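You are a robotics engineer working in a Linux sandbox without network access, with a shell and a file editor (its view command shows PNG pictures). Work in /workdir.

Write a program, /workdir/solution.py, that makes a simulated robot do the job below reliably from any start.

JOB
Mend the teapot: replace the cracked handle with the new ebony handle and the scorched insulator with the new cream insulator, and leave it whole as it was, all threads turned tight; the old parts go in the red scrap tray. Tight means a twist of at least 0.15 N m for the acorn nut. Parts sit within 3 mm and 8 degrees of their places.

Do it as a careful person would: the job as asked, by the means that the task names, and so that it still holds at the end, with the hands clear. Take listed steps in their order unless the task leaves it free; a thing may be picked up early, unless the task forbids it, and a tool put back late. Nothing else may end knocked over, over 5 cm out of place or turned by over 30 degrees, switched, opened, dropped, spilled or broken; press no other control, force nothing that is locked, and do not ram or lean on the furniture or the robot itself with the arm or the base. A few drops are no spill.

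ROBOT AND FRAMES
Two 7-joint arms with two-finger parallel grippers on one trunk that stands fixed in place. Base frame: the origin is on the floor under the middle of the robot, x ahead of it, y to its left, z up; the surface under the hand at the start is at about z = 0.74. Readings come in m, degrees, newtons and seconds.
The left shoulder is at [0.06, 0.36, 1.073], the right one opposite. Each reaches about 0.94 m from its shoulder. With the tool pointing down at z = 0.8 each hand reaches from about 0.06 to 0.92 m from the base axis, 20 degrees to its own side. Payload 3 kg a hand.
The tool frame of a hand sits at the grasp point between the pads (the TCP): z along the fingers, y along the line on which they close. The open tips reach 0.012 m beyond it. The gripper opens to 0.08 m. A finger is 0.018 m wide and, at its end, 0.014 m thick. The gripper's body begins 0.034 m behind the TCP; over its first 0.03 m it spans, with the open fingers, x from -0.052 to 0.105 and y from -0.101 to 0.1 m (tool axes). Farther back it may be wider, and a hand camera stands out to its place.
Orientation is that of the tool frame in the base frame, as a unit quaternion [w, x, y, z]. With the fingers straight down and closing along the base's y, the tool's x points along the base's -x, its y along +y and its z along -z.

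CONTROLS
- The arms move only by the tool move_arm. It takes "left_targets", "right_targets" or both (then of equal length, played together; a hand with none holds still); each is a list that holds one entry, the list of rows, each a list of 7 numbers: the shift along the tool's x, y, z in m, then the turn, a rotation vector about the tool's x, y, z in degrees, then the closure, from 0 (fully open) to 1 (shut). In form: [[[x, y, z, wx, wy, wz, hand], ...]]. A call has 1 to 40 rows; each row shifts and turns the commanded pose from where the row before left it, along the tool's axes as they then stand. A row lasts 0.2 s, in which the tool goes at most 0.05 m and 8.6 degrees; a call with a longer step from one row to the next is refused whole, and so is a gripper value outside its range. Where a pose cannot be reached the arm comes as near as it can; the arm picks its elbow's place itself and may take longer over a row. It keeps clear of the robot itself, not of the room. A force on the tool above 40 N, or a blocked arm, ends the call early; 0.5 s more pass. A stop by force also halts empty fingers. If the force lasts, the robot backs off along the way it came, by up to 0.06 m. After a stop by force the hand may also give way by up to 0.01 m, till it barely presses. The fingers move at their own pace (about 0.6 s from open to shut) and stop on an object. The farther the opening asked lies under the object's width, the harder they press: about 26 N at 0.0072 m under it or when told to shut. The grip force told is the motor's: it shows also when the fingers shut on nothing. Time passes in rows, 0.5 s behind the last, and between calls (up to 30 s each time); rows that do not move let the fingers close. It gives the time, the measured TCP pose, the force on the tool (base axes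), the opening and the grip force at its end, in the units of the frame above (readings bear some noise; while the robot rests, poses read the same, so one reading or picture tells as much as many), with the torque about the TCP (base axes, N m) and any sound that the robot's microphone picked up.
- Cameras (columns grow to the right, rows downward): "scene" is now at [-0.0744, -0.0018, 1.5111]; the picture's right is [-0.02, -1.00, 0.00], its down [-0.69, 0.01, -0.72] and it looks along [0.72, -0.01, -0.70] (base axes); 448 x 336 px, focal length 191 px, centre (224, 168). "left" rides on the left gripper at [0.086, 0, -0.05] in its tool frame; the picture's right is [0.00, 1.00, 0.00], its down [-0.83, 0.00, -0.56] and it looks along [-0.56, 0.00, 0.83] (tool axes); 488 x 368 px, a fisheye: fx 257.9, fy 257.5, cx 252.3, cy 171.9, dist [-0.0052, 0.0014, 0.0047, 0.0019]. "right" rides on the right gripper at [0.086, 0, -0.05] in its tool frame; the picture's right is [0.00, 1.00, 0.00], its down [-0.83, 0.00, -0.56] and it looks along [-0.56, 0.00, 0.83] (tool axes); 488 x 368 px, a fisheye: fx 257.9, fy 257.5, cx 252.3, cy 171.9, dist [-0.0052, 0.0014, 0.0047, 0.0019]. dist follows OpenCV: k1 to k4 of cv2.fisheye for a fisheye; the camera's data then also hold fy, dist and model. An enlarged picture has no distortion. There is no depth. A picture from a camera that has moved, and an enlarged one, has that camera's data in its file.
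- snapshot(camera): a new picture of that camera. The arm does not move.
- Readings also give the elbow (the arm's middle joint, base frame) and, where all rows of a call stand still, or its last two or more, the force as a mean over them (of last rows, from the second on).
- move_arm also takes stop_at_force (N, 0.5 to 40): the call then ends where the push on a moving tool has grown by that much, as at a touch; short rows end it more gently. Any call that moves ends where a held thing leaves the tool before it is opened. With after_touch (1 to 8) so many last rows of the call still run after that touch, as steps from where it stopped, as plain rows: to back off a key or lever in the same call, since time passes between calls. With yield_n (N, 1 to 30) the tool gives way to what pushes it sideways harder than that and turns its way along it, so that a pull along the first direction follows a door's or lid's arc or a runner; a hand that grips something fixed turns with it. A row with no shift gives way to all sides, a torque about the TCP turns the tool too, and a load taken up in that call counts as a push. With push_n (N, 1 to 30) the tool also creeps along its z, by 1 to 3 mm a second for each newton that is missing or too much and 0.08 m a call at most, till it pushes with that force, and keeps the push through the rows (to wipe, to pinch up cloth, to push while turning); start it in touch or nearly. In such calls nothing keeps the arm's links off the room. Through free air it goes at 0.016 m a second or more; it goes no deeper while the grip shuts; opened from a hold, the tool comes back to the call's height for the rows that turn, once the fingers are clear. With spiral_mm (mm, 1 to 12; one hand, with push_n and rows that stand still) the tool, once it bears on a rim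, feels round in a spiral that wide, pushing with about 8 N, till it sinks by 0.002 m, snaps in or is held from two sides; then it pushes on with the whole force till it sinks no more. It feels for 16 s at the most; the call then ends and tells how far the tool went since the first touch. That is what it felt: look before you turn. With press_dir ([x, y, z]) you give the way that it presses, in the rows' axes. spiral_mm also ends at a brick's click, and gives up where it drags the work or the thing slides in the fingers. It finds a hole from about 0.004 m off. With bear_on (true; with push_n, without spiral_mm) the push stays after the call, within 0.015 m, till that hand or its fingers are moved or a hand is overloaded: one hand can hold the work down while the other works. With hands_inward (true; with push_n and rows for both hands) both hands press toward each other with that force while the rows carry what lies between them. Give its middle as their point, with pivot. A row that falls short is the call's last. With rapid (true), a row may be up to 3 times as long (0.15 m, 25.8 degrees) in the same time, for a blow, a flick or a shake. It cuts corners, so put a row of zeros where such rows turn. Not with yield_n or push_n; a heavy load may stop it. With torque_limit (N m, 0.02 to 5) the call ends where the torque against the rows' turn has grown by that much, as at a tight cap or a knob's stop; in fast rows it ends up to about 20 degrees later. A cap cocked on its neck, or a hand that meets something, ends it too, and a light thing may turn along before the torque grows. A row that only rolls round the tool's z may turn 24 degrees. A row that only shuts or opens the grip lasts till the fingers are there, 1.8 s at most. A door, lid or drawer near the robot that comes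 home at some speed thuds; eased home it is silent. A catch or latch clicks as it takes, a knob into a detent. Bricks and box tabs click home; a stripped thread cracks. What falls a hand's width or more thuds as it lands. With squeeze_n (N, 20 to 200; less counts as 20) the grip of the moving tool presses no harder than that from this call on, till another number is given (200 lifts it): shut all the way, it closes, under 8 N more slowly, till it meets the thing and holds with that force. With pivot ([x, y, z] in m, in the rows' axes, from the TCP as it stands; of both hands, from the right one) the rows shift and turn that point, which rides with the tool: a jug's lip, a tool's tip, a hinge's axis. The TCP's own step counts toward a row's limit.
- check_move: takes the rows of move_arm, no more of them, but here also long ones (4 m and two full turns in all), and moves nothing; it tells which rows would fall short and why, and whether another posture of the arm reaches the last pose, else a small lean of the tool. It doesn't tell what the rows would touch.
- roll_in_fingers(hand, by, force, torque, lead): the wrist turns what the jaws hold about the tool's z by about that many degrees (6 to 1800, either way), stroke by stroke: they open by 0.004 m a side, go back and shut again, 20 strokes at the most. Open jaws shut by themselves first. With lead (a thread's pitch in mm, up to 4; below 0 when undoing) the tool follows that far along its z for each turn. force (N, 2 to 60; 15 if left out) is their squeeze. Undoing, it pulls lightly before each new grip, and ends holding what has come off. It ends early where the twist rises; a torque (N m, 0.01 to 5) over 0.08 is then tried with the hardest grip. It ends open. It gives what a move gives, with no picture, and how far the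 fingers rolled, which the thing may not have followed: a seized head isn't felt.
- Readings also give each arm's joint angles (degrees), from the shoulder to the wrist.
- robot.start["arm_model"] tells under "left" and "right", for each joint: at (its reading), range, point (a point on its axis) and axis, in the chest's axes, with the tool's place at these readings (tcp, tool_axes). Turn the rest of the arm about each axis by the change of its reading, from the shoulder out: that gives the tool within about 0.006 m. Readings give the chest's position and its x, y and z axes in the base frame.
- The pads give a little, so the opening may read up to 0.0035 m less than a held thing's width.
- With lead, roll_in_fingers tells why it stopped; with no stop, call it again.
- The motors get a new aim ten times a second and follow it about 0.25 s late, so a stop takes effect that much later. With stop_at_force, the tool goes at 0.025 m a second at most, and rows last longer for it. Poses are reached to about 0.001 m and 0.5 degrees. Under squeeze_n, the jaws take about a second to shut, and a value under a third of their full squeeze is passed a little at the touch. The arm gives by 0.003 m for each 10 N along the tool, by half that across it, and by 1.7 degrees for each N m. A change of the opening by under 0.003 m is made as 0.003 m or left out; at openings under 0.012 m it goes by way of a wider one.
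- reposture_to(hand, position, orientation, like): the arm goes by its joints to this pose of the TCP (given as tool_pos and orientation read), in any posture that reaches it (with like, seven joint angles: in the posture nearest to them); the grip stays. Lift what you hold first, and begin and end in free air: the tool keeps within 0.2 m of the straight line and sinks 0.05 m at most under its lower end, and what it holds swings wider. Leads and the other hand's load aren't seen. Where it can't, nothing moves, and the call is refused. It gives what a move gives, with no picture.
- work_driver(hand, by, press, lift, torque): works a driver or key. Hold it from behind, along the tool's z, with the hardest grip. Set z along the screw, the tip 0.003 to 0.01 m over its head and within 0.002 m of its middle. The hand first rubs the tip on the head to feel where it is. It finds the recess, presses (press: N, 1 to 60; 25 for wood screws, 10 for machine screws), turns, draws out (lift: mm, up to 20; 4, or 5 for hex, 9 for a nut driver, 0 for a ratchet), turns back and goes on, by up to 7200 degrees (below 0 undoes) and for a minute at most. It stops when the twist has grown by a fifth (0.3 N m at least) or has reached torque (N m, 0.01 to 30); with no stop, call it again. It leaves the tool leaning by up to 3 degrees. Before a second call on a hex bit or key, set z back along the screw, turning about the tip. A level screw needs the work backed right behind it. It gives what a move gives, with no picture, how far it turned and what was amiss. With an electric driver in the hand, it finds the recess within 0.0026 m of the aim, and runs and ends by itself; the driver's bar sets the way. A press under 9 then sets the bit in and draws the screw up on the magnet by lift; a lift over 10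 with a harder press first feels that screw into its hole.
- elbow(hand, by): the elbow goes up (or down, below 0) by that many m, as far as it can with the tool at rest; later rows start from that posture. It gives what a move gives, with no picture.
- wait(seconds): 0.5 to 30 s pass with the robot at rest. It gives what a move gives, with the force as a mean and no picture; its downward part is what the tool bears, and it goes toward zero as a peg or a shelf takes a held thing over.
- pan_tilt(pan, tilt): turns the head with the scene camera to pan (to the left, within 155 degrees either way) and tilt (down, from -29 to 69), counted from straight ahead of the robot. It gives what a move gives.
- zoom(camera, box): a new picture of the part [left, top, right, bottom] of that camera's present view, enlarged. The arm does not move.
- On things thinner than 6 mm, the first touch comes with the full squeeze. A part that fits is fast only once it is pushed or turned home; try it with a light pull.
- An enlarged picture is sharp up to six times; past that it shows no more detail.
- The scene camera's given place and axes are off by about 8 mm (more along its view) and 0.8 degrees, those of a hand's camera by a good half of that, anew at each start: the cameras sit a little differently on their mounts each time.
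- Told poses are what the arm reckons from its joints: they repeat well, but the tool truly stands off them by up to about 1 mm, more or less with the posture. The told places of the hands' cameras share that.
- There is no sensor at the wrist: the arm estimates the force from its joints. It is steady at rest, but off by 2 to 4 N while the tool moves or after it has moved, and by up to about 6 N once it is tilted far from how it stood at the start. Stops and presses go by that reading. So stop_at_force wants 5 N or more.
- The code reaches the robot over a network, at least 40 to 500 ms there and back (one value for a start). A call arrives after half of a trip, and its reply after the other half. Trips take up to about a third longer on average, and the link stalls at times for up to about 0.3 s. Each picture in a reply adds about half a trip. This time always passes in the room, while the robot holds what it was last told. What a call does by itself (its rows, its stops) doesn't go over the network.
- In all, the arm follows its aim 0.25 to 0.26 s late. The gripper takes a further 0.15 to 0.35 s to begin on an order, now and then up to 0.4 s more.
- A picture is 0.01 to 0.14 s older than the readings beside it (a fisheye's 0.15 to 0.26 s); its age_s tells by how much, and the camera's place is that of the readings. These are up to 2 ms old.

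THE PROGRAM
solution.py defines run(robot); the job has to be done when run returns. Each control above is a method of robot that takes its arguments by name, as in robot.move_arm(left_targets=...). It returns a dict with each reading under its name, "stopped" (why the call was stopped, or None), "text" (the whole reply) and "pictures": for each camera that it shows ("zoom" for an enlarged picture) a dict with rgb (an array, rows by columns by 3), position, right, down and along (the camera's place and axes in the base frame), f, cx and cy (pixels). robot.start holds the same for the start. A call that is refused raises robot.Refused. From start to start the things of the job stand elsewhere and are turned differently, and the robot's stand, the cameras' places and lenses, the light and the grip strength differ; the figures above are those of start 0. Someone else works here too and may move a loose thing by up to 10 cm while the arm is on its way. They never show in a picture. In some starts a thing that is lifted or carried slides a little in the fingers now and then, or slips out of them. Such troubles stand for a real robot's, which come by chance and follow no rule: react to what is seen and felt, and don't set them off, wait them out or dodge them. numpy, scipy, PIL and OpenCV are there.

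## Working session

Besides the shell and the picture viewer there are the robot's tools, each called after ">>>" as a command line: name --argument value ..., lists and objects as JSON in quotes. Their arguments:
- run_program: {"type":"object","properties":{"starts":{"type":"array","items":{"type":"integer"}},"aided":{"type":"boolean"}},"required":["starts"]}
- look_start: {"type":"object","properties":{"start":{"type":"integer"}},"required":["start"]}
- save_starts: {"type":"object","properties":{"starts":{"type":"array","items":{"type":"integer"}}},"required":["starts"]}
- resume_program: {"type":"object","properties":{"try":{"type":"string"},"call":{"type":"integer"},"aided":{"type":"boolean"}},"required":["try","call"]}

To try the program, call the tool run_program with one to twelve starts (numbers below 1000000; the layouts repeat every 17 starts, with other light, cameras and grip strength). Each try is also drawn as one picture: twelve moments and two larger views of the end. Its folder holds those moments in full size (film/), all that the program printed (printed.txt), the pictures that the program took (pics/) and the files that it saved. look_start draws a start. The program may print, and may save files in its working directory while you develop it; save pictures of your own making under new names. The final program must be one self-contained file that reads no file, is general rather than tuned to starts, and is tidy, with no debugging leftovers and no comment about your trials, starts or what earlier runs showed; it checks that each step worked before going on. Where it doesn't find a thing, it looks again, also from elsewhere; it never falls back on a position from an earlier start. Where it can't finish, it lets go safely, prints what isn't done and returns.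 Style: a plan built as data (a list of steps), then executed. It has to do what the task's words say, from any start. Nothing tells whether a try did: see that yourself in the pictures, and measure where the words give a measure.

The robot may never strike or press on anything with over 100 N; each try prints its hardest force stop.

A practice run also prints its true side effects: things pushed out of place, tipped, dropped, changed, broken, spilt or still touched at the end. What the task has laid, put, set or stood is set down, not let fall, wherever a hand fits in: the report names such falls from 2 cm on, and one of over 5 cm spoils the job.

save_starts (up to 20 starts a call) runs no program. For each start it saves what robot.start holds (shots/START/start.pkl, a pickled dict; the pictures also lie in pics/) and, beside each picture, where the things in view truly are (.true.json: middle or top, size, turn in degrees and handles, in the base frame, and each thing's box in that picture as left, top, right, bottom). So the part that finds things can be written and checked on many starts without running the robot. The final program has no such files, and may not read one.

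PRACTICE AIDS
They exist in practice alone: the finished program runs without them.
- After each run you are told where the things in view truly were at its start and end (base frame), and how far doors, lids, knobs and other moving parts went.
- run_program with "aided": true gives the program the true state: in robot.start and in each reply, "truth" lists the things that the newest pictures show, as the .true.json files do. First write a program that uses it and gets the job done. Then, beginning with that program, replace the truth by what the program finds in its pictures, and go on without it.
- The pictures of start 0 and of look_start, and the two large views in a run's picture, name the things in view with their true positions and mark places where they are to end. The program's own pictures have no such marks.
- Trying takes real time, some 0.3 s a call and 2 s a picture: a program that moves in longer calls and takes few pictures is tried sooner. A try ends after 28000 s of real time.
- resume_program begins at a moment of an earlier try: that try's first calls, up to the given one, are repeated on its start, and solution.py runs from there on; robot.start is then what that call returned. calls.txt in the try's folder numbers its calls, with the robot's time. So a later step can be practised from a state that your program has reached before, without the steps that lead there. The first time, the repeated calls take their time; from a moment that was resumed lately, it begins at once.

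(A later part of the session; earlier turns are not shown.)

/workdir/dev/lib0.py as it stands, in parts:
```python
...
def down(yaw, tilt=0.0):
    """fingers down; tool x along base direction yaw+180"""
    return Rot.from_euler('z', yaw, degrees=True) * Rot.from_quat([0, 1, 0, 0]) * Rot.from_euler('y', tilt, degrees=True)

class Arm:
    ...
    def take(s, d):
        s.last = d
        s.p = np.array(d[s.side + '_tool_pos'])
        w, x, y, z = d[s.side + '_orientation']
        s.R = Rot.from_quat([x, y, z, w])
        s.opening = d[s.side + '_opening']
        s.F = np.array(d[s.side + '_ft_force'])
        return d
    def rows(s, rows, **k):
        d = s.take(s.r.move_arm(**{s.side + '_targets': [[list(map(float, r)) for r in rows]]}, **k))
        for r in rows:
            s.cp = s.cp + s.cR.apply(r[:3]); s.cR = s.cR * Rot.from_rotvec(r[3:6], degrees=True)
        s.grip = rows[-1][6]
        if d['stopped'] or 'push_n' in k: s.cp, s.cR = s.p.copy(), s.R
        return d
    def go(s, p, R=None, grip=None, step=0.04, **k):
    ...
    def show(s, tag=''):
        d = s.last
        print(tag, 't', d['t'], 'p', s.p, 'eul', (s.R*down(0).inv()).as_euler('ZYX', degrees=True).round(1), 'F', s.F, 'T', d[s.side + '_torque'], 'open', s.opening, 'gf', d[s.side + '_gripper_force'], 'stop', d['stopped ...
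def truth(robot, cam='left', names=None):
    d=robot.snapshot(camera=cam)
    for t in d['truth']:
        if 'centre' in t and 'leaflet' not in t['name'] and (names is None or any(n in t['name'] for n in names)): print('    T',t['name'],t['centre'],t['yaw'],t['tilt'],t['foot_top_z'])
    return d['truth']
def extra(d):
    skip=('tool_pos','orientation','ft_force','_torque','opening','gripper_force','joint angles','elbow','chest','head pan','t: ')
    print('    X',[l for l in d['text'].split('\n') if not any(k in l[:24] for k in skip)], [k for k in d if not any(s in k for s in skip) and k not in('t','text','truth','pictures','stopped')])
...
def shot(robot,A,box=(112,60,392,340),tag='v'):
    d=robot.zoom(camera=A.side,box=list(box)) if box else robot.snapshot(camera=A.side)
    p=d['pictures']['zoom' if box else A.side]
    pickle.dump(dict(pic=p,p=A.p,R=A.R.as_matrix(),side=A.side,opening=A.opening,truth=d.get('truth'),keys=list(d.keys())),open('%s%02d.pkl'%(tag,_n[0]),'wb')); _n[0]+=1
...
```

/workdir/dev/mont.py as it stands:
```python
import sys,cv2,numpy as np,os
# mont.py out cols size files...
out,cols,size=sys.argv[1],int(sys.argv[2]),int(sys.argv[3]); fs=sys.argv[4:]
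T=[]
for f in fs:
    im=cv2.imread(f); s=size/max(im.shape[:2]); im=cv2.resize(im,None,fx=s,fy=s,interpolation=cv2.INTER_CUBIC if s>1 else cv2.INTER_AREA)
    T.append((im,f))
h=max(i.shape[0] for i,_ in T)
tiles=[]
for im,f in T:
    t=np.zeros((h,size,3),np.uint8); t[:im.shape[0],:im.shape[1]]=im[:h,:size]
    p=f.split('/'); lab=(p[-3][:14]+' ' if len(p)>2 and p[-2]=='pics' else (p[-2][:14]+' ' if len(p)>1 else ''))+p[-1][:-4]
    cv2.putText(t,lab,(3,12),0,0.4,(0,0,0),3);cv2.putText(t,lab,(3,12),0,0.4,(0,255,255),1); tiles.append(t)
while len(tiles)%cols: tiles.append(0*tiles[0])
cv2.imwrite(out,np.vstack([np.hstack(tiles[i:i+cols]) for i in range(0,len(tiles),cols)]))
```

```bash
cd /workdir; cat runs/007_start0/printed.txt | cut -c1-400|head -14
```

```text
do 10 -10.1 dT [-0.01 -0.03  0.  ] dF [ 0.3  0.5 -0. ] R [-0.1 -0.1  0. ] 0.0 0.0235 None []
do 20 -19.8 dT [ 0.   -0.02  0.03] dF [0.1 0.  0.1] R [-0.  0.  0.] -0.02 0.0235 None []
do 30 -30.0 dT [ 0.   -0.01  0.01] dF [ 0.1 -0.2  0.2] R [-0. -0. -0.] 0.0 0.0235 None []
do 40 -39.9 dT [-0.01  0.05  0.  ] dF [ 0.1 -0.1  0.1] R [-0.  -0.1 -0. ] 0.01 0.0235 None []
do 50 -50.1 dT [0.06 0.01 0.04] dF [-0.  -0.1  0.1] R [-0.  0. -0.] 0.0 0.0235 None []
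do 60 -60.0 dT [0.02 0.01 0.04] dF [-0.1 -0.1  0. ] R [-0.   0.1 -0. ] 0.01 0.0235 None []
do 80 -80.0 dT [ 0.01 -0.02  0.04] dF [ 0.2 -0.   0.1] R [-0.  0.  0.] -0.01 0.0235 None []
do 100 -100.1 dT [-0.01  0.01  0.05] dF [-0.1  0.   0.1] R [-0.1  0.   0. ] -0.02 0.0235 None []
do 120 -119.9 dT [-0.01  0.01  0.07] dF [-0.1 -0.6  0.1] R [-0.1  0.2  0.1] -0.01 0.0235 None []
do 140 -139.8 dT [0.01 0.   0.1 ] dF [-0.1 -0.5  0.1] R [-0.   0.2  0. ] -0.04 0.0235 None []
do 160 -160.2 dT [0.03 0.02 0.1 ] dF [ 0.5 -0.3 -0. ] R [-0.1  0.3  0.1] -0.06 0.0235 None []
    T silver teapot [0.67, 0.106, 0.822] -142.0 0 [0.74, 0.904]
    T acorn nut [0.684, 0.118, 0.906] 58.0 0 [0.894, 0.917]
    T acorn nut [0.615, 0.064, 0.906] -142.0 0 [0.895, 0.917]
```

```bash
cd /workdir && cat >> dev/lib0.py <<'E'
def yaw(A): return round((A.R*down(0).inv()).as_euler('ZYX',degrees=True)[0],1)
def trace(L,step,n,other='right'):
    s=L.side
    L.rows([[0,0,0,0,0,0,.6]]*4); L.rows([[0,0,0,0,0,-3*np.sign(step),.6]]); L.rows([[0,0,0,0,0,3*np.sign(step),.6]])
    base=[L.last[s+'_torque'][2]]+[L.rows([[0,0,0,0,0,step,.6]])[s+'_torque'][2] for i in range(n)]
    k=int(abs(step)*n/15)+1
    L.rows([[0,0,0,0,0,(-step*n-3*np.sign(step))/k,.6]]*k); L.rows([[0,0,0,0,0,3*np.sign(step),.6]])
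    D=[L.rows([[0,0,0,0,0,0,1]])]+[L.rows([[0,0,0,0,0,step,1]]) for i in range(n)]
    print('trace',step); print(' base',np.array(base)); print(' dT  ',np.array([d[s+'_torque'][2] for d in D])-base)
    print(' oT  ',np.array([d[other+'_torque'][2] for d in D])-D[0][other+'_torque'][2])
    print(' open',np.array([d[s+'_opening'] for d in D])*1e3)
E
cat dev/lib0.py > solution.py; cat >> solution.py <<'E'
def run(robot):
    L=Arm(robot,'left'); R=Arm(robot,'right')
    trace(L,-1,8); truth(robot,names=['nut'])
    d=L.take(robot.roll_in_fingers(hand='left',by=400,force=20,lead=1.0,torque=0.25)); L.show('roll'); extra(d); truth(robot,names=['nut'])
    trace(L,1.5,10); truth(robot,names=['nut'])
    trace(L,-1.5,10); truth(robot,names=['nut'])
E
```

```text
(no output)
```

>>> resume_program --try "006_start0" --call 6 --aided true

```text
start 0: the program ran to its end; ended at 113 s after 79 calls; force stops 0; side effects: pot handle old is still touched; pot nut0 is still touched; picture: runs/008_start0/film.png
truly, at the start (base frame, m): silver teapot middle [0.669, 0.107, 0.822], turned -142.0 degrees; cream insulator middle [0.845, 0.268, 0.745], turned 77.0 degrees; cream insulator middle [0.615, 0.064, 0.873], turned -142.0 degrees; ebony handle middle [0.802, 0.366, 0.748], turned 82.0 degrees; acorn nut middle [0.684, 0.118, 0.906], turned -142.0 degrees; acorn nut middle [0.615, 0.064, 0.906], turned -142.0 degrees; cracked handle middle [0.649, 0.091, 0.887], turned -142.0 degrees; scorched insulator middle [0.684, 0.118, 0.873], turned -142.0 degrees; pot scrap top [0.75, -0.14, 0.744], turned -93.0 degrees; red scrap tray middle [0.75, -0.14, 0.752], turned -93.0 degrees
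truly, at the end (base frame, m): silver teapot middle [0.67, 0.106, 0.822], turned -142.0 degrees; cream insulator middle [0.845, 0.268, 0.745], turned 77.0 degrees; cream insulator middle [0.615, 0.063, 0.873], turned -142.0 degrees; ebony handle middle [0.802, 0.366, 0.748], turned 82.0 degrees; acorn nut middle [0.685, 0.118, 0.906], turned 74.0 degrees; acorn nut middle [0.615, 0.063, 0.906], turned -142.0 degrees; cracked handle middle [0.65, 0.091, 0.887], turned -142.0 degrees; scorched insulator middle [0.684, 0.118, 0.873], turned -142.0 degrees; red scrap tray middle [0.75, -0.14, 0.752], turned -93.0 degrees; teapot leaflet middle [1.024, 0.149, 0.873], turned -95.0 degrees
trace -1
 base [ 0.04  0.06  0.04  0.11  0.14  0.08  0.05 -0.01 -0.02]
 dT   [-0.22 -0.26 -0.26 -0.32 -0.35 -0.27 -0.28 -0.2  -0.23]
 oT   [0.   0.19 0.14 0.05 0.   0.05 0.29 0.12 0.27]
 open [24.3 24.3 24.3 24.3 24.3 24.3 24.3 24.3 24.3]
    T acorn nut [0.684, 0.118, 0.906] -134.0 0 [0.895, 0.917]
    T acorn nut [0.615, 0.064, 0.906] -142.0 0 [0.895, 0.917]
roll t 61.9 p [0.6845 0.1176 0.9093] eul [-69.9   0.4   0.2] F [ 1.3  0.2 -0.3] T [0.07, 0.13, -0.04] open 0.0385 gf 0.0 stop the twist at the wrist rose to the torque asked for
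    X ['left_mean force: [1.23, 0.34, -0.26]', 'right_mean force: [1.81, -3.55, 1.99]', 'fingers rolled: 131.0', 'strokes: 4', 'stopped: the twist at the wrist rose to the torque asked for'] ['left_mean force', 'right_mean force', 'fingers rolled', 'strokes']
    T acorn nut [0.685, 0.118, 0.906] 74.0 0 [0.894, 0.917]
    T acorn nut [0.615, 0.063, 0.906] -142.0 0 [0.895, 0.917]
trace 1.5
 base [-0.02 -0.03 -0.04 -0.06 -0.14 -0.11 -0.11 -0.11 -0.09 -0.16 -0.12]
 dT   [0.03 0.22 0.22 0.23 0.35 0.34 0.33 0.27 0.25 0.35 0.29]
 oT   [ 0.   -0.05 -0.04 -0.19 -0.1  -0.1  -0.13 -0.1  -0.12 -0.1  -0.05]
 open [23.5 23.5 23.5 23.5 23.5 23.5 23.5 23.5 23.5 23.5 23.5]
    T acorn nut [0.685, 0.117, 0.906] 60.0 0 [0.894, 0.917]
    T acorn nut [0.615, 0.064, 0.906] -142.0 0 [0.895, 0.917]
trace -1.5
 base [-0.02 -0.04 -0.03 -0.01  0.01  0.06  0.02  0.    0.02 -0.06 -0.02]
 dT   [-0.05 -0.17 -0.24 -0.27 -0.28 -0.32 -0.24 -0.22 -0.22 -0.17 -0.19]
 oT   [ 0.   -0.02 -0.03  0.01  0.01 -0.01 -0.02 -0.02  0.   -0.03  0.  ]
 open [23.5 23.5 23.5 23.5 23.5 23.5 23.5 23.5 23.5 23.5 23.5]
    T acorn nut [0.685, 0.118, 0.906] 74.0 0 [0.894, 0.917]
    T acorn nut [0.615, 0.063, 0.906] -142.0 0 [0.895, 0.917]
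```

```bash
cd /workdir
cat >> dev/lib0.py <<'E'
import time
_t=[time.time(),None]
def tick(A,tag):
    t=time.time(); print('  ##',tag,'wall %.0f'%(t-_t[0]),'sim',A.last['t']); _t[0]=t
def stroke(A,deg,back=True):
    n=int(np.ceil(abs(deg)/23.5)); a=deg/n
    rows=[[0,0,0,0,0,0,1]]+[[0,0,0.001*a/360,0,0,a,1]]*n
    if back: rows+=[[0,0,0,0,0,0,1]]+[[0,0,0,0,0,0,.58]]+[[0,0,0,0,0,-a,.58]]*n+[[0,0,0,0,0,0,.58]]
    return A.rows(rows)
def spin(A,to):
    y=(A.cR*down(0).inv()).as_euler('ZYX',degrees=True)[0]
    j=A.last[A.side+'_joint angles'][6]
    return y,j
def still(A,n=2): return A.rows([[0,0,0,0,0,0,A.grip]]*n)
E
cat dev/lib0.py > solution.py; cat >> solution.py <<'E'
def run(robot):
    L=Arm(robot,'left'); R=Arm(robot,'right')
    C=np.array([0.6493,0.091,0]); a=np.radians(38); s=np.array([np.cos(a),np.sin(a),0]); Z=np.array([0,0,1.])
    N=(142,140,362,360)
    L.go(L.cp,down(-235)); tick(L,'start')
    stroke(L,-230); L.show(); tick(L,'held stroke')
    R.rows([[0,0,0,0,0,0,.4]]); R.go(R.cp-R.cR.apply([0,0,0.06])); R.go([0.45,-0.2,1.05],down(0)); tick(R,'release')
    truth(robot,names=['nut','teapot'])
    L.rows([[0,0,0,0,0,0,.58]])
    for i in range(5):
        stroke(L,-320); L.show(); tick(L,'free stroke')
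    truth(robot,names=['nut','teapot'])
    d=L.take(robot.roll_in_fingers(hand='left',by=-720,force=20,lead=-1.0)); L.show('roll'); extra(d); tick(L,'roll'); print(d['left_joint angles'])
    truth(robot,names=['nut','teapot'])
    L.cp,L.cR=L.p,L.R; L.grip=1
    L.go(L.p+0.012*Z,step=0.005); still(L); shot(robot,L,N)
    L.go(L.p+0.03*Z); L.go(L.cp,down(yaw(L)/2 if d['left_joint angles'][6]>-150 else -120)); L.go(L.cp,down(-30)); still(L); shot(robot,L,N)
    L.go([0.66,0.28,0.96],down(0)); L.go([0.66,0.28,0.765]); still(L); shot(robot,L,N); L.show()
    L.go([0.66,0.28,0.748],step=0.002,stop_at_force=6); L.show('down'); extra(L.last)
    L.rows([[0,0,0,0,0,0,.5]]); L.go(L.cp+0.05*Z); still(L); shot(robot,L,N); truth(robot,names=['nut','teapot']); tick(L,'parked')
    L.go([0.55,0.35,1.05])
E
```

```text
(no output)
```

>>> resume_program --try "006_start0" --call 6 --aided true

```text
start 0: the program ran to its end; ended at 119 s after 34 calls; force stops 0; side effects: none; picture: runs/009_start0/film.png
truly, at the start (base frame, m): silver teapot middle [0.669, 0.107, 0.822], turned -142.0 degrees; cream insulator middle [0.845, 0.268, 0.745], turned 77.0 degrees; cream insulator middle [0.615, 0.064, 0.873], turned -142.0 degrees; ebony handle middle [0.802, 0.366, 0.748], turned 82.0 degrees; acorn nut middle [0.684, 0.118, 0.906], turned -142.0 degrees; acorn nut middle [0.615, 0.064, 0.906], turned -142.0 degrees; cracked handle middle [0.649, 0.091, 0.887], turned -142.0 degrees; scorched insulator middle [0.684, 0.118, 0.873], turned -142.0 degrees; pot scrap top [0.75, -0.14, 0.744], turned -93.0 degrees; red scrap tray middle [0.75, -0.14, 0.752], turned -93.0 degrees
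truly, at the end (base frame, m): silver teapot middle [0.67, 0.108, 0.822], turned -140.0 degrees; cream insulator middle [0.845, 0.268, 0.745], turned 77.0 degrees; cream insulator middle [0.617, 0.063, 0.873], turned -140.0 degrees; ebony handle middle [0.802, 0.366, 0.748], turned 82.0 degrees; acorn nut middle [0.66, 0.28, 0.751], turned -52.0 degrees; acorn nut middle [0.617, 0.063, 0.906], turned -140.0 degrees; cracked handle middle [0.651, 0.092, 0.887], turned -140.0 degrees; pot scrap top [0.75, -0.14, 0.744], turned -93.0 degrees; red scrap tray middle [0.75, -0.14, 0.752], turned -93.0 degrees
42.0 0 [0.895, 0.917]
 t 40.7 p [0.6841 0.1187 0.9126] eul [124.9  -0.3   0.2] F [1.7 0.5 0.4] T [-0.07, 0.04, 0.05] open 0.0335 gf 0.0 stop None
  ## free stroke wall 23 sim 40.7
 t 48.4 p [0.6837 0.1187 0.9141] eul [125.1  -0.    0.2] F [1.6 0.8 0.8] T [-0.08, 0.01, -0.09] open 0.0335 gf 0.1 stop None
  ## free stroke wall 18 sim 48.4
 t 56.3 p [0.6844 0.1178 0.9152] eul [124.9  -0.2   0.2] F [2.2 1.1 1.2] T [-0.21, 0.1, -0.06] open 0.0335 gf 0.0 stop None
  ## free stroke wall 17 sim 56.3
 t 64.2 p [0.6838 0.1183 0.9164] eul [125.   0.   0.] F [1.4 0.5 0.1] T [-0.23, -0.03, -0.07] open 0.0338 gf 0.2 stop None
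  ## free stroke wall 18 sim 64.2
 t 72.2 p [0.6836 0.1179 0.9178] eul [125.1  -0.2   0.1] F [1.9 0.  0.9] T [-0.24, -0.02, -0.1] open 0.034 gf 0.1 stop None
  ## free stroke wall 18 sim 72.2
    T silver teapot [0.67, 0.107, 0.822] -140.0 0 [0.74, 0.904]
    T acorn nut [0.685, 0.119, 0.911] -106.0 0 [0.9, 0.922]
    T acorn nut [0.617, 0.063, 0.906] -140.0 0 [0.895, 0.917]
roll t 96.7 p [0.6849 0.1199 0.9242] eul [74.9  0.   0.3] F [ 1.8  0.5 -1. ] T [-0.07, 0.15, -0.12] open 0.0243 gf 18.0 stop it has come off its thread and is still held
    X ['fingers rolled: -490.0', 'strokes: 3', 'stopped: it has come off its thread and is still held'] ['fingers rolled', 'strokes']
  ## roll wall 61 sim 96.7
[35.8, 31.3, -17.1, 97.9, 11.1, 52.7, 89.2]
    T silver teapot [0.67, 0.108, 0.822] -140.0 0 [0.74, 0.904]
    T acorn nut [0.685, 0.12, 0.917] 23.0 1 [0.906, 0.928]
    T acorn nut [0.617, 0.063, 0.906] -140.0 0 [0.895, 0.917]
 t 110.7 p [0.6596 0.2801 0.7653] eul [ 0.1 -0.1  0.5] F [ 1.5  0.9 -0.5] T [-0.17, 0.14, -0.1] open 0.024 gf 24.9 stop None
down t 113.0 p [0.6597 0.2802 0.7584] eul [ 0.1 -0.1  0.5] F [1.3 0.8 0.1] T [-0.21, 0.08, 0.12] open 0.024 gf 25.3 stop stopped in row 7 (left hand): the force on the tool changed by as much as was asked; the commanded pose now lies on the row's line, as far along as the tool got
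    X ["left joints allow a turn about the tool's z of: [250.0, -150.0]", "stopped in row 7 (left hand): the force on the tool changed by as much as was asked; the commanded pose now lies on the row's line, as far along as the tool got"] ["left joints allow a turn about the tool's z of", 'stopped in row 7 (left hand)']
    T silver teapot [0.67, 0.108, 0.822] -140.0 0 [0.74, 0.904]
    T acorn nut [0.66, 0.28, 0.751] -52.0 0 [0.74, 0.762]
    T acorn nut [0.617, 0.063, 0.906] -140.0 0 [0.895, 0.917]
  ## parked wall 38 sim 116.5
```

```bash
cd /workdir; head -8 runs/009_start0/printed.txt; python3 dev/mont.py pics/m.png 4 400 runs/009_start0/pics/*zoom.png
```

```text
  ## start wall 20 sim 19.1
 t 25.2 p [0.6843 0.118  0.9108] eul [124.9   0.1   0.1] F [ 0.3 -0.1 -0.6] T [-0.03, -0.27, -0.15] open 0.0343 gf 0.0 stop None
  ## held stroke wall 40 sim 25.2
  ## release wall 9 sim 31.6
    T silver teapot [0.669, 0.107, 0.822] -142.0 0 [0.74, 0.904]
    T acorn nut [0.684, 0.118, 0.907] 89.0 0 [0.896, 0.918]
    T acorn nut [0.615, 0.064, 0.906] -142.0 0 [0.895, 0.917]
 t 40.7 p [0.6841 0.1187 0.9126] eul [124.9  -0.3   0.2] F [1.7 0.5 0.4] T [-0.07, 0.04, 0.05] open 0.0335 gf 0.0 stop None
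```

View /workdir/pics/m.png

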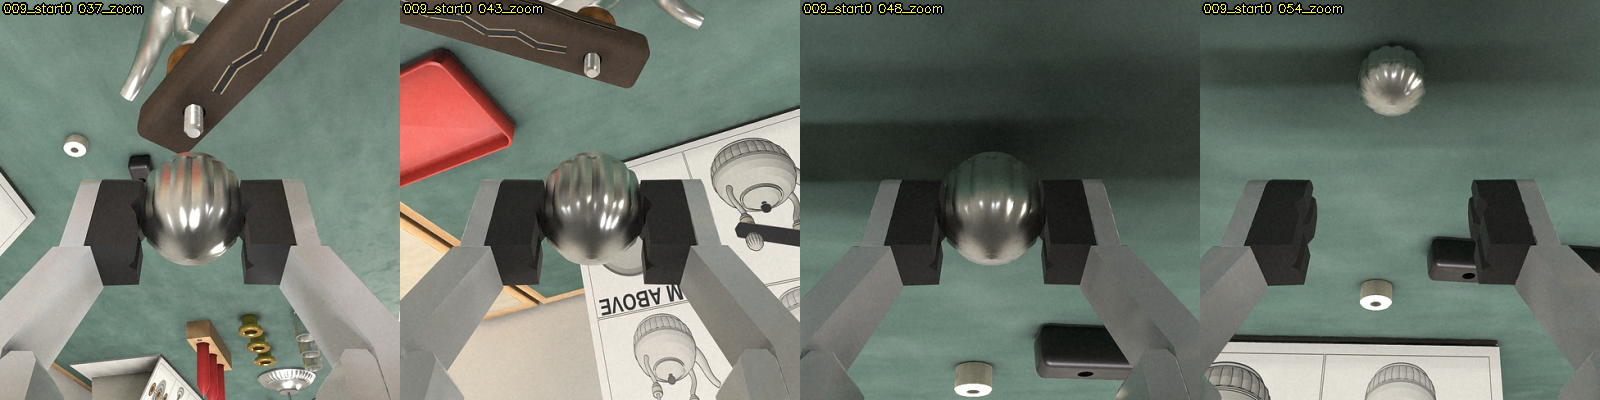

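```bash
cd /workdir
cat dev/lib0.py > solution.py; cat >> solution.py <<'E'
def run(robot):
    L=Arm(robot,'left'); R=Arm(robot,'right')
    C=np.array([0.651,0.0915,0]); a=np.radians(40); s=np.array([np.cos(a),np.sin(a),0]); Z=np.array([0,0,1.])
    N=(142,140,362,360); W=(112,60,392,340)
    H=down(-140,-20); P=C+0.106*s+0.815*Z
    L.go(P-H.apply([0,0,0.14]),H,grip=0.55); L.go(P,H,step=0.02); L.show(); L.rows([[0,0,0,0,0,0,1]]); L.show('held'); shot(robot,L,N)
    truth(robot,names=['nut','teapot'])
    B=C-0.044*s
    R.go(B+0.97*Z,down(-70),grip=0.55); R.go(B+0.909*Z,step=0.015); R.show(); tick(R,'at B')
    stroke(R,-300); R.show(); tick(R,'held stroke')
    truth(robot,names=['nut','teapot'])
    L.rows([[0,0,0,0,0,0,.55]]); L.go(P-H.apply([0,0,0.14])); L.go([0.5,0.4,1.05],down(0))
    for i in range(7):
        stroke(R,-300); R.show()
        if i>=5: truth(robot,'right',names=['nut','teapot'])
        R.go(R.cp-[0,0,0.0004])
    tick(R,'strokes')
    R.rows([[0,0,0,0,0,0,1]]); R.go(R.cp+0.015*Z,step=0.003,stop_at_force=6); R.show('lift'); still(R); shot(robot,R,N)
    truth(robot,'right',names=['nut','teapot'])
    R.go(R.cp+0.03*Z); R.go([0.58,-0.08,0.96],down(0)); R.go([0.58,-0.08,0.765]); R.go([0.58,-0.08,0.748],step=0.002,stop_at_force=6); R.show('down')
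    R.rows([[0,0,0,0,0,0,.5]]); R.go(R.cp+0.05*Z); still(R); shot(robot,R,N); R.go([0.58,-0.08,0.98])
    for y,z in [(-50,0.98),(40,0.98),(130,0.98),(40,0.93)]:
        R.go(C+z*Z,down(y)); still(R); shot(robot,R,W)
    T=truth(robot,'right',names=['cracked','teapot']); h=[t for t in T if t['name']=='cracked handle'][0]
    C=np.array(h['centre'])*[1,1,0]; y=h['yaw']+180; a=np.radians(y); s=np.array([np.cos(a),np.sin(a),0])
    R.go(C+0.93*Z,down(y)); R.go(C+0.890*Z,step=0.01); R.rows([[0,0,0,0,0,0,1]]); R.show('handle'); tick(R,'x')
    for i in range(3): R.go(R.cp+0.01*Z,step=0.003); R.show('up')
    R.go(R.cp+0.02*Z); still(R); shot(robot,R,N); truth(robot,'right',names=['cracked','teapot','insul'])
    R.go([0.73,-0.14,0.95],down(87)); R.go([0.73,-0.14,0.77]); R.go([0.73,-0.14,0.75],step=0.002,stop_at_force=6); R.show('down')
    R.rows([[0,0,0,0,0,0,.6]]); R.go([0.73,-0.14,0.96]); tick(R,'handle out')
    A=C+0.044*s
    for y,z in [(130,0.93),(40,0.93),(-50,0.97),(-50,0.93)]:
        R.go(A+z*Z,down(y),grip=0.5); still(R); shot(robot,R,W)
    R.go(A+0.93*Z,down(0)); R.go(A+0.877*Z,step=0.01); R.rows([[0,0,0,0,0,0,1]]); R.show('ring')
    for i in range(4): R.go(R.cp+0.011*Z,step=0.003); R.show('up')
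    R.go(R.cp+0.01*Z); still(R); shot(robot,R,N); truth(robot,'right',names=['cracked','teapot','insul'])
    R.go([0.775,-0.14,0.95],down(-3)); R.go([0.775,-0.14,0.77]); R.go([0.775,-0.14,0.75],step=0.002,stop_at_force=6); R.show('down')
    R.rows([[0,0,0,0,0,0,.6]]); R.go([0.775,-0.14,0.96]); shot(robot,R,W); R.go([0.45,-0.3,1.05]); tick(R,'ring out')
E
```

```text
(no output)
```

>>> resume_program --try "009_start0" --call 34 --aided true

```text
start 0: the program ran to its end; ended at 295 s after 100 calls; force stops 3, the hardest at 105 N; side effects: none; picture: runs/010_start0/film.png
truly, at the start (base frame, m): silver teapot middle [0.669, 0.107, 0.822], turned -142.0 degrees; cream insulator middle [0.845, 0.268, 0.745], turned 77.0 degrees; cream insulator middle [0.615, 0.064, 0.873], turned -142.0 degrees; ebony handle middle [0.802, 0.366, 0.748], turned 82.0 degrees; acorn nut middle [0.684, 0.118, 0.906], turned -142.0 degrees; acorn nut middle [0.615, 0.064, 0.906], turned -142.0 degrees; cracked handle middle [0.649, 0.091, 0.887], turned -142.0 degrees; scorched insulator middle [0.684, 0.118, 0.873], turned -142.0 degrees; pot scrap top [0.75, -0.14, 0.744], turned -93.0 degrees; red scrap tray middle [0.75, -0.14, 0.752], turned -93.0 degrees
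truly, at the end (base frame, m): silver teapot middle [0.722, -0.114, 0.836], turned -93.0 degrees; cream insulator middle [0.845, 0.268, 0.745], turned 77.0 degrees; cream insulator middle [0.731, -0.184, 0.886], turned -100.0 degrees; ebony handle middle [0.802, 0.366, 0.748], turned 82.0 degrees; acorn nut middle [0.667, 0.275, 0.751], turned -59.0 degrees; acorn nut middle [0.738, -0.184, 0.918], turned 144.0 degrees; cracked handle middle [0.736, -0.14, 0.899], turned -93.0 degrees; scorched insulator middle [0.735, -0.096, 0.886], turned -97.0 degrees; pot scrap top [0.725, -0.138, 0.744], turned -93.0 degrees; red scrap tray middle [0.725, -0.138, 0.752], turned -93.0 degrees
0 0 [0.74, 0.904]
    T cracked handle [0.601, 0.022, 0.887] 154.0 0 [0.879, 0.895]
handle t 238.6 p [0.6005 0.023  0.8893] eul [-25.5  -0.1  -0.3] F [0.1 0.5 1.6] T [-0.11, 0.06, 0.06] open 0.022 gf 26.3 stop None
  ## x wall 57 sim 238.6
up t 240.1 p [0.6005 0.0223 0.8957] eul [-25.5   0.   -0.4] F [-0.5  0.8 -6.4] T [-0.15, 0.09, 0.07] open 0.022 gf 25.8 stop None
up t 241.6 p [0.6004 0.0231 0.9092] eul [-25.5   0.   -0.4] F [ 1.   0.8 -7.4] T [-0.17, 0.07, 0.14] open 0.022 gf 26.1 stop None
up t 243.1 p [0.6008 0.0227 0.9184] eul [-25.5   0.   -0.4] F [ 0.6  0.2 -5.6] T [-0.06, 0.0, 0.15] open 0.022 gf 25.5 stop None
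    T silver teapot [0.622, 0.012, 0.868] 155.0 3 [0.781, 0.955]
    T cream insulator [0.845, 0.268, 0.745] 77.0 0 [0.74, 0.751]
    T cream insulator [0.563, 0.041, 0.923] 149.0 1 [0.917, 0.928]
    T cracked handle [0.602, 0.022, 0.936] 154.0 1 [0.928, 0.945]
down t 252.3 p [ 0.7352 -0.1381  0.8764] eul [87.2 -0.1 -0.6] F [-1.4  0.9 -2. ] T [0.09, -0.11, 0.1] open 0.0005 gf 26.2 stop stopped in row 4 (right hand): the force on the tool changed by as much as was asked; the commanded pose now lies on the row's line, as far along as the tool got
  ## handle out wall 55 sim 254.9
ring t 275.0 p [0.641  0.002  0.8755] eul [-0.2  0.1 -0.5] F [-1.3  1.1  1.5] T [-0.17, -0.28, 0.08] open 0.0 gf 20.1 stop None
up t 276.5 p [0.6415 0.0023 0.8868] eul [-0.2  0.1 -0.5] F [-0.8  1.   0.4] T [-0.12, -0.2, 0.04] open 0.0 gf 19.6 stop None
up t 278.0 p [0.6413 0.0023 0.8983] eul [-0.3  0.1 -0.5] F [-1.  -0.9  0.7] T [0.04, -0.1, 0.12] open 0.0 gf 20.7 stop None
up t 279.4 p [0.6418 0.0021 0.9099] eul [-0.2  0.1 -0.5] F [-0.2  1.   0.9] T [-0.15, -0.04, 0.07] open 0.0 gf 20.2 stop None
up t 280.9 p [0.6413 0.0023 0.9205] eul [-0.2  0.1 -0.5] F [-0.9  0.6  2.9] T [-0.1, -0.11, 0.09] open 0.0 gf 20.5 stop None
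    T silver teapot [0.721, -0.114, 0.836] -92.0 13 [0.74, 0.931]
    T cream insulator [0.845, 0.268, 0.745] 77.0 0 [0.74, 0.751]
    T cream insulator [0.731, -0.184, 0.886] -99.0 13 [0.878, 0.894]
    T cracked handle [0.736, -0.14, 0.899] -92.0 13 [0.889, 0.909]
    T scorched insulator [0.735, -0.097, 0.886] -97.0 13 [0.878, 0.894]
down t 288.5 p [ 0.7761 -0.1409  0.828 ] eul [-2.9  0.7 -0.4] F [-1.  -1.5  4.3] T [0.06, 0.15, -0.03] open 0.0 gf 0.0 stop stopped in row 4 (right hand): the force on the tool changed by as much as was asked; the commanded pose now lies on the row's line, as far along as the tool got
  ## ring out wall 66 sim 294.5
```

```bash
cd /workdir; head -34 runs/010_start0/printed.txt|cut -c1-150; python3 dev/mont.py pics/m.png 5 320 runs/010_start0/pics/*zoom.png
```

```text
 t 119.6 p [0.7322 0.1599 0.8163] eul [-139.9  -20.3    0.5] F [1.3 0.5 1.8] T [0.03, -0.38, 0.06] open 0.036 gf 0.0 stop None
held t 120.9 p [0.7321 0.1601 0.8155] eul [-139.9  -20.3    0.5] F [1.1 0.4 1.1] T [0.06, -0.35, 0.04] open 0.0127 gf 26.0 stop None
    T silver teapot [0.67, 0.108, 0.822] -140.0 0 [0.74, 0.904]
    T acorn nut [0.667, 0.275, 0.751] -59.0 0 [0.74, 0.762]
    T acorn nut [0.617, 0.063, 0.906] -140.0 0 [0.895, 0.917]
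 t 125.9 p [0.6074 0.0474 0.9283] eul [-65.7   0.4   1.1] F [-8.  -2.4 32.4] T [0.2, -0.36, 0.03] open 0.034 gf 0.0 stop None
  ## at B wall 323 sim 125.9
 t 127.6 p [0.6132 0.0488 0.9294] eul [-55.6   0.3   1.8] F [12.3  2.5 30.1] T [0.8, -0.19, -0.24] open 0.0 gf 19.3 stop None
  ## held stroke wall 5 sim 127.6
    T silver teapot [0.667, 0.105, 0.825] -141.0 2 [0.739, 0.911]
    T acorn nut [0.667, 0.275, 0.751] -59.0 0 [0.74, 0.762]
    T acorn nut [0.61, 0.06, 0.906] -141.0 2 [0.894, 0.918]
 t 145.6 p [0.6064 0.047  0.9146] eul [-54.5  -0.1  -0.1] F [-0.6  0.2  2.2] T [-0.18, 0.07, 0.02] open 0.034 gf 0.2 stop None
 t 154.2 p [0.6062 0.0471 0.9159] eul [-54.8   0.    0.3] F [-2.3  0.7  0.9] T [-0.13, -0.39, 0.04] open 0.034 gf 0.2 stop None
 t 162.9 p [0.6062 0.0471 0.917 ] eul [-54.6   0.    0.3] F [ 0.3 -1.4  1.6] T [0.05, -0.03, 0.13] open 0.034 gf 0.0 stop None
 t 171.4 p [0.6063 0.0463 0.9175] eul [-54.7  -0.1   0.1] F [0.4 0.1 1.8] T [-0.16, -0.04, 0.03] open 0.034 gf 0.0 stop None
 t 179.8 p [0.606  0.0467 0.9185] eul [-54.9   0.1   0.1] F [-0.2  1.3  1.1] T [0.02, -0.14, 0.14] open 0.034 gf 0.1 stop None
 t 188.2 p [0.6066 0.0466 0.9192] eul [-54.8   0.    0. ] F [-1.   0.2  2.4] T [0.03, -0.21, 0.11] open 0.034 gf 0.1 stop None
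    T silver teapot [0.625, 0.01, 0.822] 154.0 0 [0.74, 0.904]
    T acorn nut [0.667, 0.275, 0.751] -59.0 0 [0.74, 0.762]
    T acorn nut [0.562, 0.04, 0.907] 28.0 0 [0.896, 0.918]
 t 197.1 p [0.6063 0.0471 0.9204] eul [-54.7  -0.    0.2] F [-0.9  0.1  2.2] T [-0.11, -0.04, 0.12] open 0.034 gf 0.0 stop None
    T silver teapot [0.625, 0.01, 0.822] 154.0 0 [0.74, 0.904]
    T acorn nut [0.667, 0.275, 0.751] -59.0 0 [0.74, 0.762]
    T acorn nut [0.562, 0.04, 0.907] 30.0 0 [0.896, 0.918]
  ## strokes wall 128 sim 198.2
lift t 201.5 p [0.6061 0.0471 0.9352] eul [-54.5   0.1   0.1] F [-0.8 -0.2  1.1] T [-0.03, -0.1, 0.16] open 0.0 gf 20.4 stop None
    T silver teapot [0.625, 0.01, 0.822] 154.0 0 [0.74, 0.904]
    T acorn nut [0.667, 0.275, 0.751] -59.0 0 [0.74, 0.762]
    T acorn nut [0.562, 0.04, 0.907] 30.0 0 [0.896, 0.918]
down t 209.9 p [ 0.6071 -0.1     0.7866] eul [15.2  0.   0.6] F [-1.6 -0.7  3.6] T [0.05, -0.27, 0.11] open 0.0 gf 0.0 stop stopped in row 4 (right ha
    T silver teapot [0.625, 0.011, 0.822] 154.0 0 [0.74, 0.904]
    T cracked handle [0.601, 0.022, 0.887] 154.0 0 [0.879, 0.895]
handle t 238.6 p [0.6005 0.023  0.8893] eul [-25.5  -0.1  -0.3] F [0.1 0.5 1.6] T [-0.11, 0.06, 0.06] open 0.022 gf 26.3 stop None
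```

View /workdir/pics/m.png

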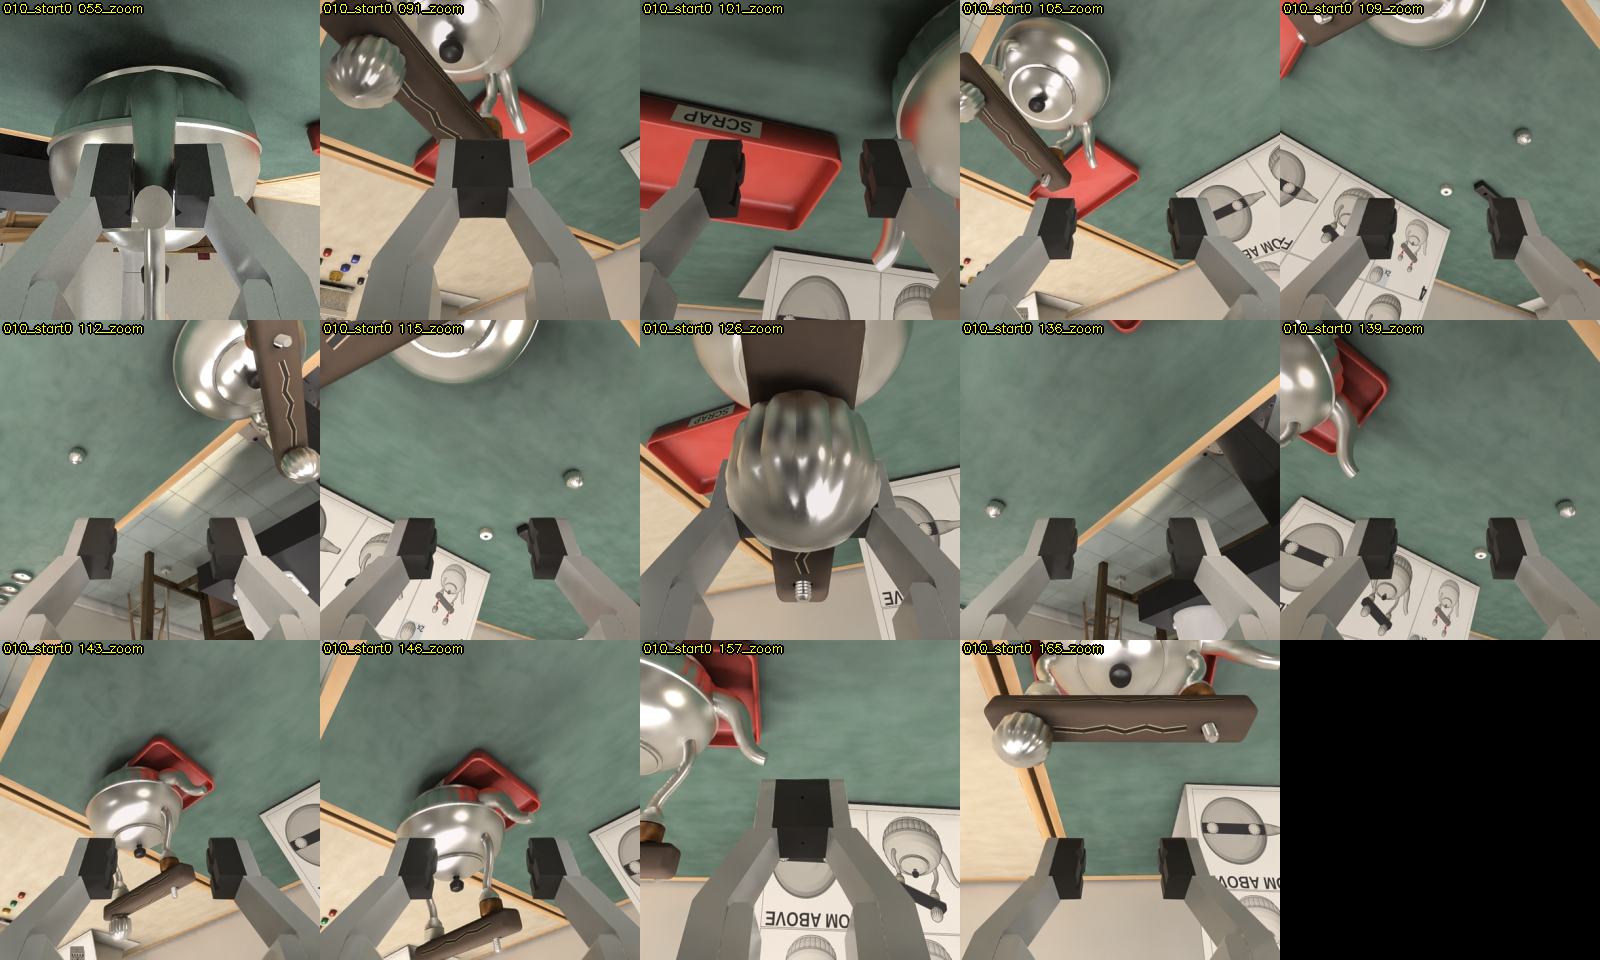

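```bash
cd /workdir
cat > dev/kin.py <<'E'
import numpy as np,pickle
from scipy.spatial.transform import Rotation as Rot
np.set_printoptions(suppress=True,linewidth=200,precision=3)
def down(yaw, tilt=0.0):
    return (Rot.from_euler('z', yaw, degrees=True) * Rot.from_quat([0, 1, 0, 0]) * Rot.from_euler('y', tilt, degrees=True)).as_matrix()
class Chain:
    def __init__(s,start,side):
        m=start['arm_model'][side]; s.side=side
        s.at=np.array(m['at']); s.range=np.array(m['range']); s.P=np.array(m['point'])+start['chest position']; s.A=np.array(m['axis']); s.A/=np.linalg.norm(s.A,axis=1)[:,None]
        s.tcp=np.array(m['tcp'])+start['chest position']; s.R=np.array(m['tool_axes']).T
    def fk(s,q):
        R=np.eye(3); t=np.zeros(3); P=[];A=[]
        Rs=Rot.from_rotvec(s.A*np.radians(q-s.at)[:,None]).as_matrix()
        for p,a,r in zip(s.P,s.A,Rs):
            P.append(R@p+t);A.append(R@a); t=t+R@(p-r@p); R=R@r
        return R@s.tcp+t,R@s.R,np.array(P),np.array(A)
    def ik(s,p,R,q,n=60,fix3=None):
        q=np.array(q,float)
        if fix3 is not None: q[2]=fix3
        for i in range(n):
            c,Rc,P,A=s.fk(q)
            e=np.r_[p-c,0.3*Rot.from_matrix(R@Rc.T).as_rotvec()]
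            err=np.linalg.norm(e)
            if err<2e-4: break
            J=np.vstack([np.cross(A,c-P).T,0.3*A.T])
            if fix3 is not None: J[:,2]=0
            q=np.clip(q+np.degrees(J.T@np.linalg.solve(J@J.T+1e-4*np.eye(6),e*min(1,0.06/err))),s.range[:,0]+3,s.range[:,1]-3)
        return q,err
    def balls(s,q):
        c,R,P,A=s.fk(q); b=A[5]*(1 if s.side=='right' else -1); f=A[4]*np.sign(A[4]@(P[5]-P[3]))
        L=[(P[5]+u*b-v*f,r) for u,v,r in [(0,0,.06),(.075,0,.06),(.085,.07,.04),(.08,.14,.04),(.05,.18,.055),(0,.24,.065),(0,.32,.07)]]+[(P[3],.11)]
        L+=[(c+R@[x,y,-z],r) for x,y,z,r in [(0,0,.14,.055),(0,0,.2,.06),(0,0,.25,.06),(0,.07,.07,.045),(0,-.07,.07,.045),(0,0,.07,.05),(.075,0,.065,.04)]]
        return np.array([l[0] for l in L]),np.array([l[1] for l in L])
def gap(a,b):
    D=np.linalg.norm(a[0][:,None]-b[0],axis=2)-a[1][:,None]-b[1]; return round(D.min(),3),tuple(map(int,np.unravel_index(D.argmin(),D.shape)))
if __name__=='__main__':
    st=pickle.load(open('shots/0/start.pkl','rb')); L=Chain(st,'left');R=Chain(st,'right'); Z=np.array([0,0,1.])
    print(L.fk(np.array([35.8,31.3,-17.1,97.9,11.1,52.7,89.2]))[0])
    for f in (-20,0,20):
        ql,e=L.ik(np.array([.732,.16,.8155]),down(-140,-20),[20,20,0,100,0,60,-100],fix3=f); qr,e2=R.ik(np.array([.607,.047,.975]),down(-66),R.at)
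        print('crash',ql,qr,gap(L.balls(ql),R.balls(qr)))
    qr,e=R.ik(np.array([.599,.051,.884]),down(38,-60),R.at); 
    for y in (-230,-120,-50):
        ql,e=L.ik(np.array([.684,.118,.909]),down(y),[20,20,0,100,0,60,y+25]); print('ok',gap(L.balls(ql),R.balls(qr)))
    for C in [(0.724,-0.081),(.705,.069),(.52,.22),(.51,.046),(.62,.1),(.66,.19)]:
      C=np.array([*C,0]); print(C)
      for sd in range(40,141,20):
        s=np.array([np.cos(np.radians(sd)),np.sin(np.radians(sd)),0]); out=[]
        for H,W,P,N,az,tl in [(L,R,C+.106*s+.815*Z,C-.044*s,sd-180,(30,45,60)),(R,L,C-.064*s+.885*Z,C+.044*s,sd,(50,65))]:
          for t in tl:
            best=None
            for f in (0,20,40):
                qh,e=H.ik(P,down(az,-t),[20,20,0,100,0,60,-70],fix3=f)
                g=9
                for y in (-90,-45,0,45,90):
                  for z in (.909,.96):
                    qw,e2=W.ik(N+z*Z,down(y),[20,20,0,100,0,60,0],fix3=20)
                    g=min(g,gap(H.balls(qh),W.balls(qw))[0])
                out.append('%4d%s'%(g*1000,'!' if e>1e-3 or qh[3]<45 else ('w' if e2>1e-3 else ' ')))
            out.append('|')
        print(' ',sd,''.join(out))
E
python3 dev/kin.py
```

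```text
[0.686 0.12  0.925]
crash [  26.529   55.096  -20.      73.195   34.321   70.574 -143.626] [ 32.387  28.501   5.08   93.016  -2.838  58.612 104.334] (np.float64(-0.039), (1, 11))
crash [  12.825   52.884    0.      74.304   17.328   66.215 -136.074] [ 32.387  28.501   5.08   93.016  -2.838  58.612 104.334] (np.float64(-0.033), (1, 11))
crash [  -1.294   54.787   20.      74.768   -0.566   64.689 -127.342] [ 32.387  28.501   5.08   93.016  -2.838  58.612 104.334] (np.float64(-0.022), (1, 11))
ok (np.float64(0.053), (11, 13))
ok (np.float64(0.091), (12, 11))
ok (np.float64(0.053), (12, 13))
[ 0.724 -0.081  0.   ]
  40   -1! -38!  92!|  48! -33!  53!|  53! -35! -39!|  -6w   6w   6w|  22w  22w  22w|
  60    4!  12!  18!|  68!  60!  57!|  94! 104!  49!|  11w  11w  11w|  27w  27w  27w|
  80   13   29   52 |  51   58   72 |  96   96   96 |   7w   7w   7w|  23w  23w  23w|
  100   27   48   56 |  56   61   77 |  95   95   95 |  11w  11w  11w|  27w  27w  27w|
  120   31   59   59 |  46   45   46 |  97   97   97 |  13w  13w  13w|  29!  29!  29!|
  140   55   55   55 |  30   69!  76 |  94!  94!  98!| -22! -26! -77!|  20! -21! -73!|
[0.705 0.069 0.   ]
  40  -26! -28! -51!|  14!  -7!  27!|  35! -39! -48!|  -8w  11!   8w|  23!  24!  26!|
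  60   -6   -2    7 |  50   53   58 |  98!  98!  98!|  11w  11w  11w|  27w  27w  27w|
  80   -7    5   26 |  43   47   58 |  97   97   97 |   8w   8w   8w|  24w  24w  24w|
  100    5   17   52 |  43   46   56 |  94   94   94 |  11w  11w  11w|  26w  26w  26w|
  120    8   22   59 |  43   43   43 |  97   97   97 |  13w  13w  13w|  29!  29!  29!|
  140   -8   -5   55 |  42   56   76!|  94   94   94 |  36! -16! -92!|  27! -11!  -2!|
[0.52 0.22 0.  ]
  40  -14  -18  -18 |  33   42   40 |  59   84   95 |   8   15!   8!|   5!  86!  93!|
  60  -16  -14   -7 |  44   43   46 |  98   98   98 |   7   12!  11 |  27!  27!  29!|
  80  -16  -17  -13 |  46   43   42 |  97   97   97 |   9    9    9 |  25   25   25 |
  100  -17  -15  -11 |  44   43   42 |  97   97   97 |   9    9    9 |  25   25   25 |
  120  -17  -17  -17 |  48   49   50 |  94   94   94 |  13   13   13 |  29   29   29 |
  140  -16  -12   -3 |  55   58   61 |  94   94   94 |   9    9    9 |  26   26   26 |
[0.51  0.046 0.   ]
  40  -18  -18   -9 |  42   41   43 |  90   96   96 |   2!  -2!  49!|  21!  20!  18!|
  60  -12   -7   -1 |  43   44   50 |  98   98   98 |  11w  11w  11w|  27w  27w  27w|
  80  -17  -14   -3 |  44   42   42 |  97   97   97 |   7w   7w   7w|  23w  23w  23w|
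  100  -16  -15  -12 |  43   43   43 |  95   95   95 |  11w  11w  11w|  27w  27w  27w|
  120  -15  -14  -10 |  49   53   62 |  95   95   95 |  13w  13w  13w|  29w  29w  29w|
  140   -2    3!  57!|  56!  60!  63!|  96!  96!  95!|   9w   9w   9w|  26w  26w  26w|
[0.62 0.1  0.  ]
  40  -18  -17  -11 |  32   41   44 |  50!  64!  79!|   2!  11!  16!|  24!  25!  23!|
  60  -10   -6    2 |  44   47   54 |  98   98   98 |  11w  11w  11w|  27w  27w  27w|
  80  -15   -7   13 |  42   42   47 |  97   97   97 |   8w   8w   8w|  24w  24w  24w|
  100  -10   -3   18 |  42   42   42 |  95   95   95 |  10w  10w  10w|  26w  26w  26w|
  120  -11  -10   -2 |  43   44   46 |  96   96   96 |  13w  13w  13w|  29w  29w  29w|
  140  -13  -17   55 |  50   61   62!|  94   94   94 |   9!   9!   9!|  16!  41!  21!|
[0.66 0.19 0.  ]
  40  -17  -18  -16 |   6!  15!  24!|  31!  27! -80!| -13!   8    8 |  20!  20!  53!|
  60  -13   -7   -2 |  44   47   53 |  83   98   98 |  -6   -6   11 |  27   27   27 |
  80  -16   -9    9 |  42   42   49 |  97   97   97 |   9    9    9 |  25   25   25 |
  100  -11   -3   20 |  42   42   46 |  95   95   95 |   9    9    9 |  25   25   25 |
  120  -10w  -6w  13w|  44w  44w  44w|  96w  96w  96w|  13!  13!  13 |  29!  29!  29!|
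  140  -14w -16w -17w|  45w  52w  51w|  93w  93w  93w|  56!  12! -38!|  64!  18! -30!|
```

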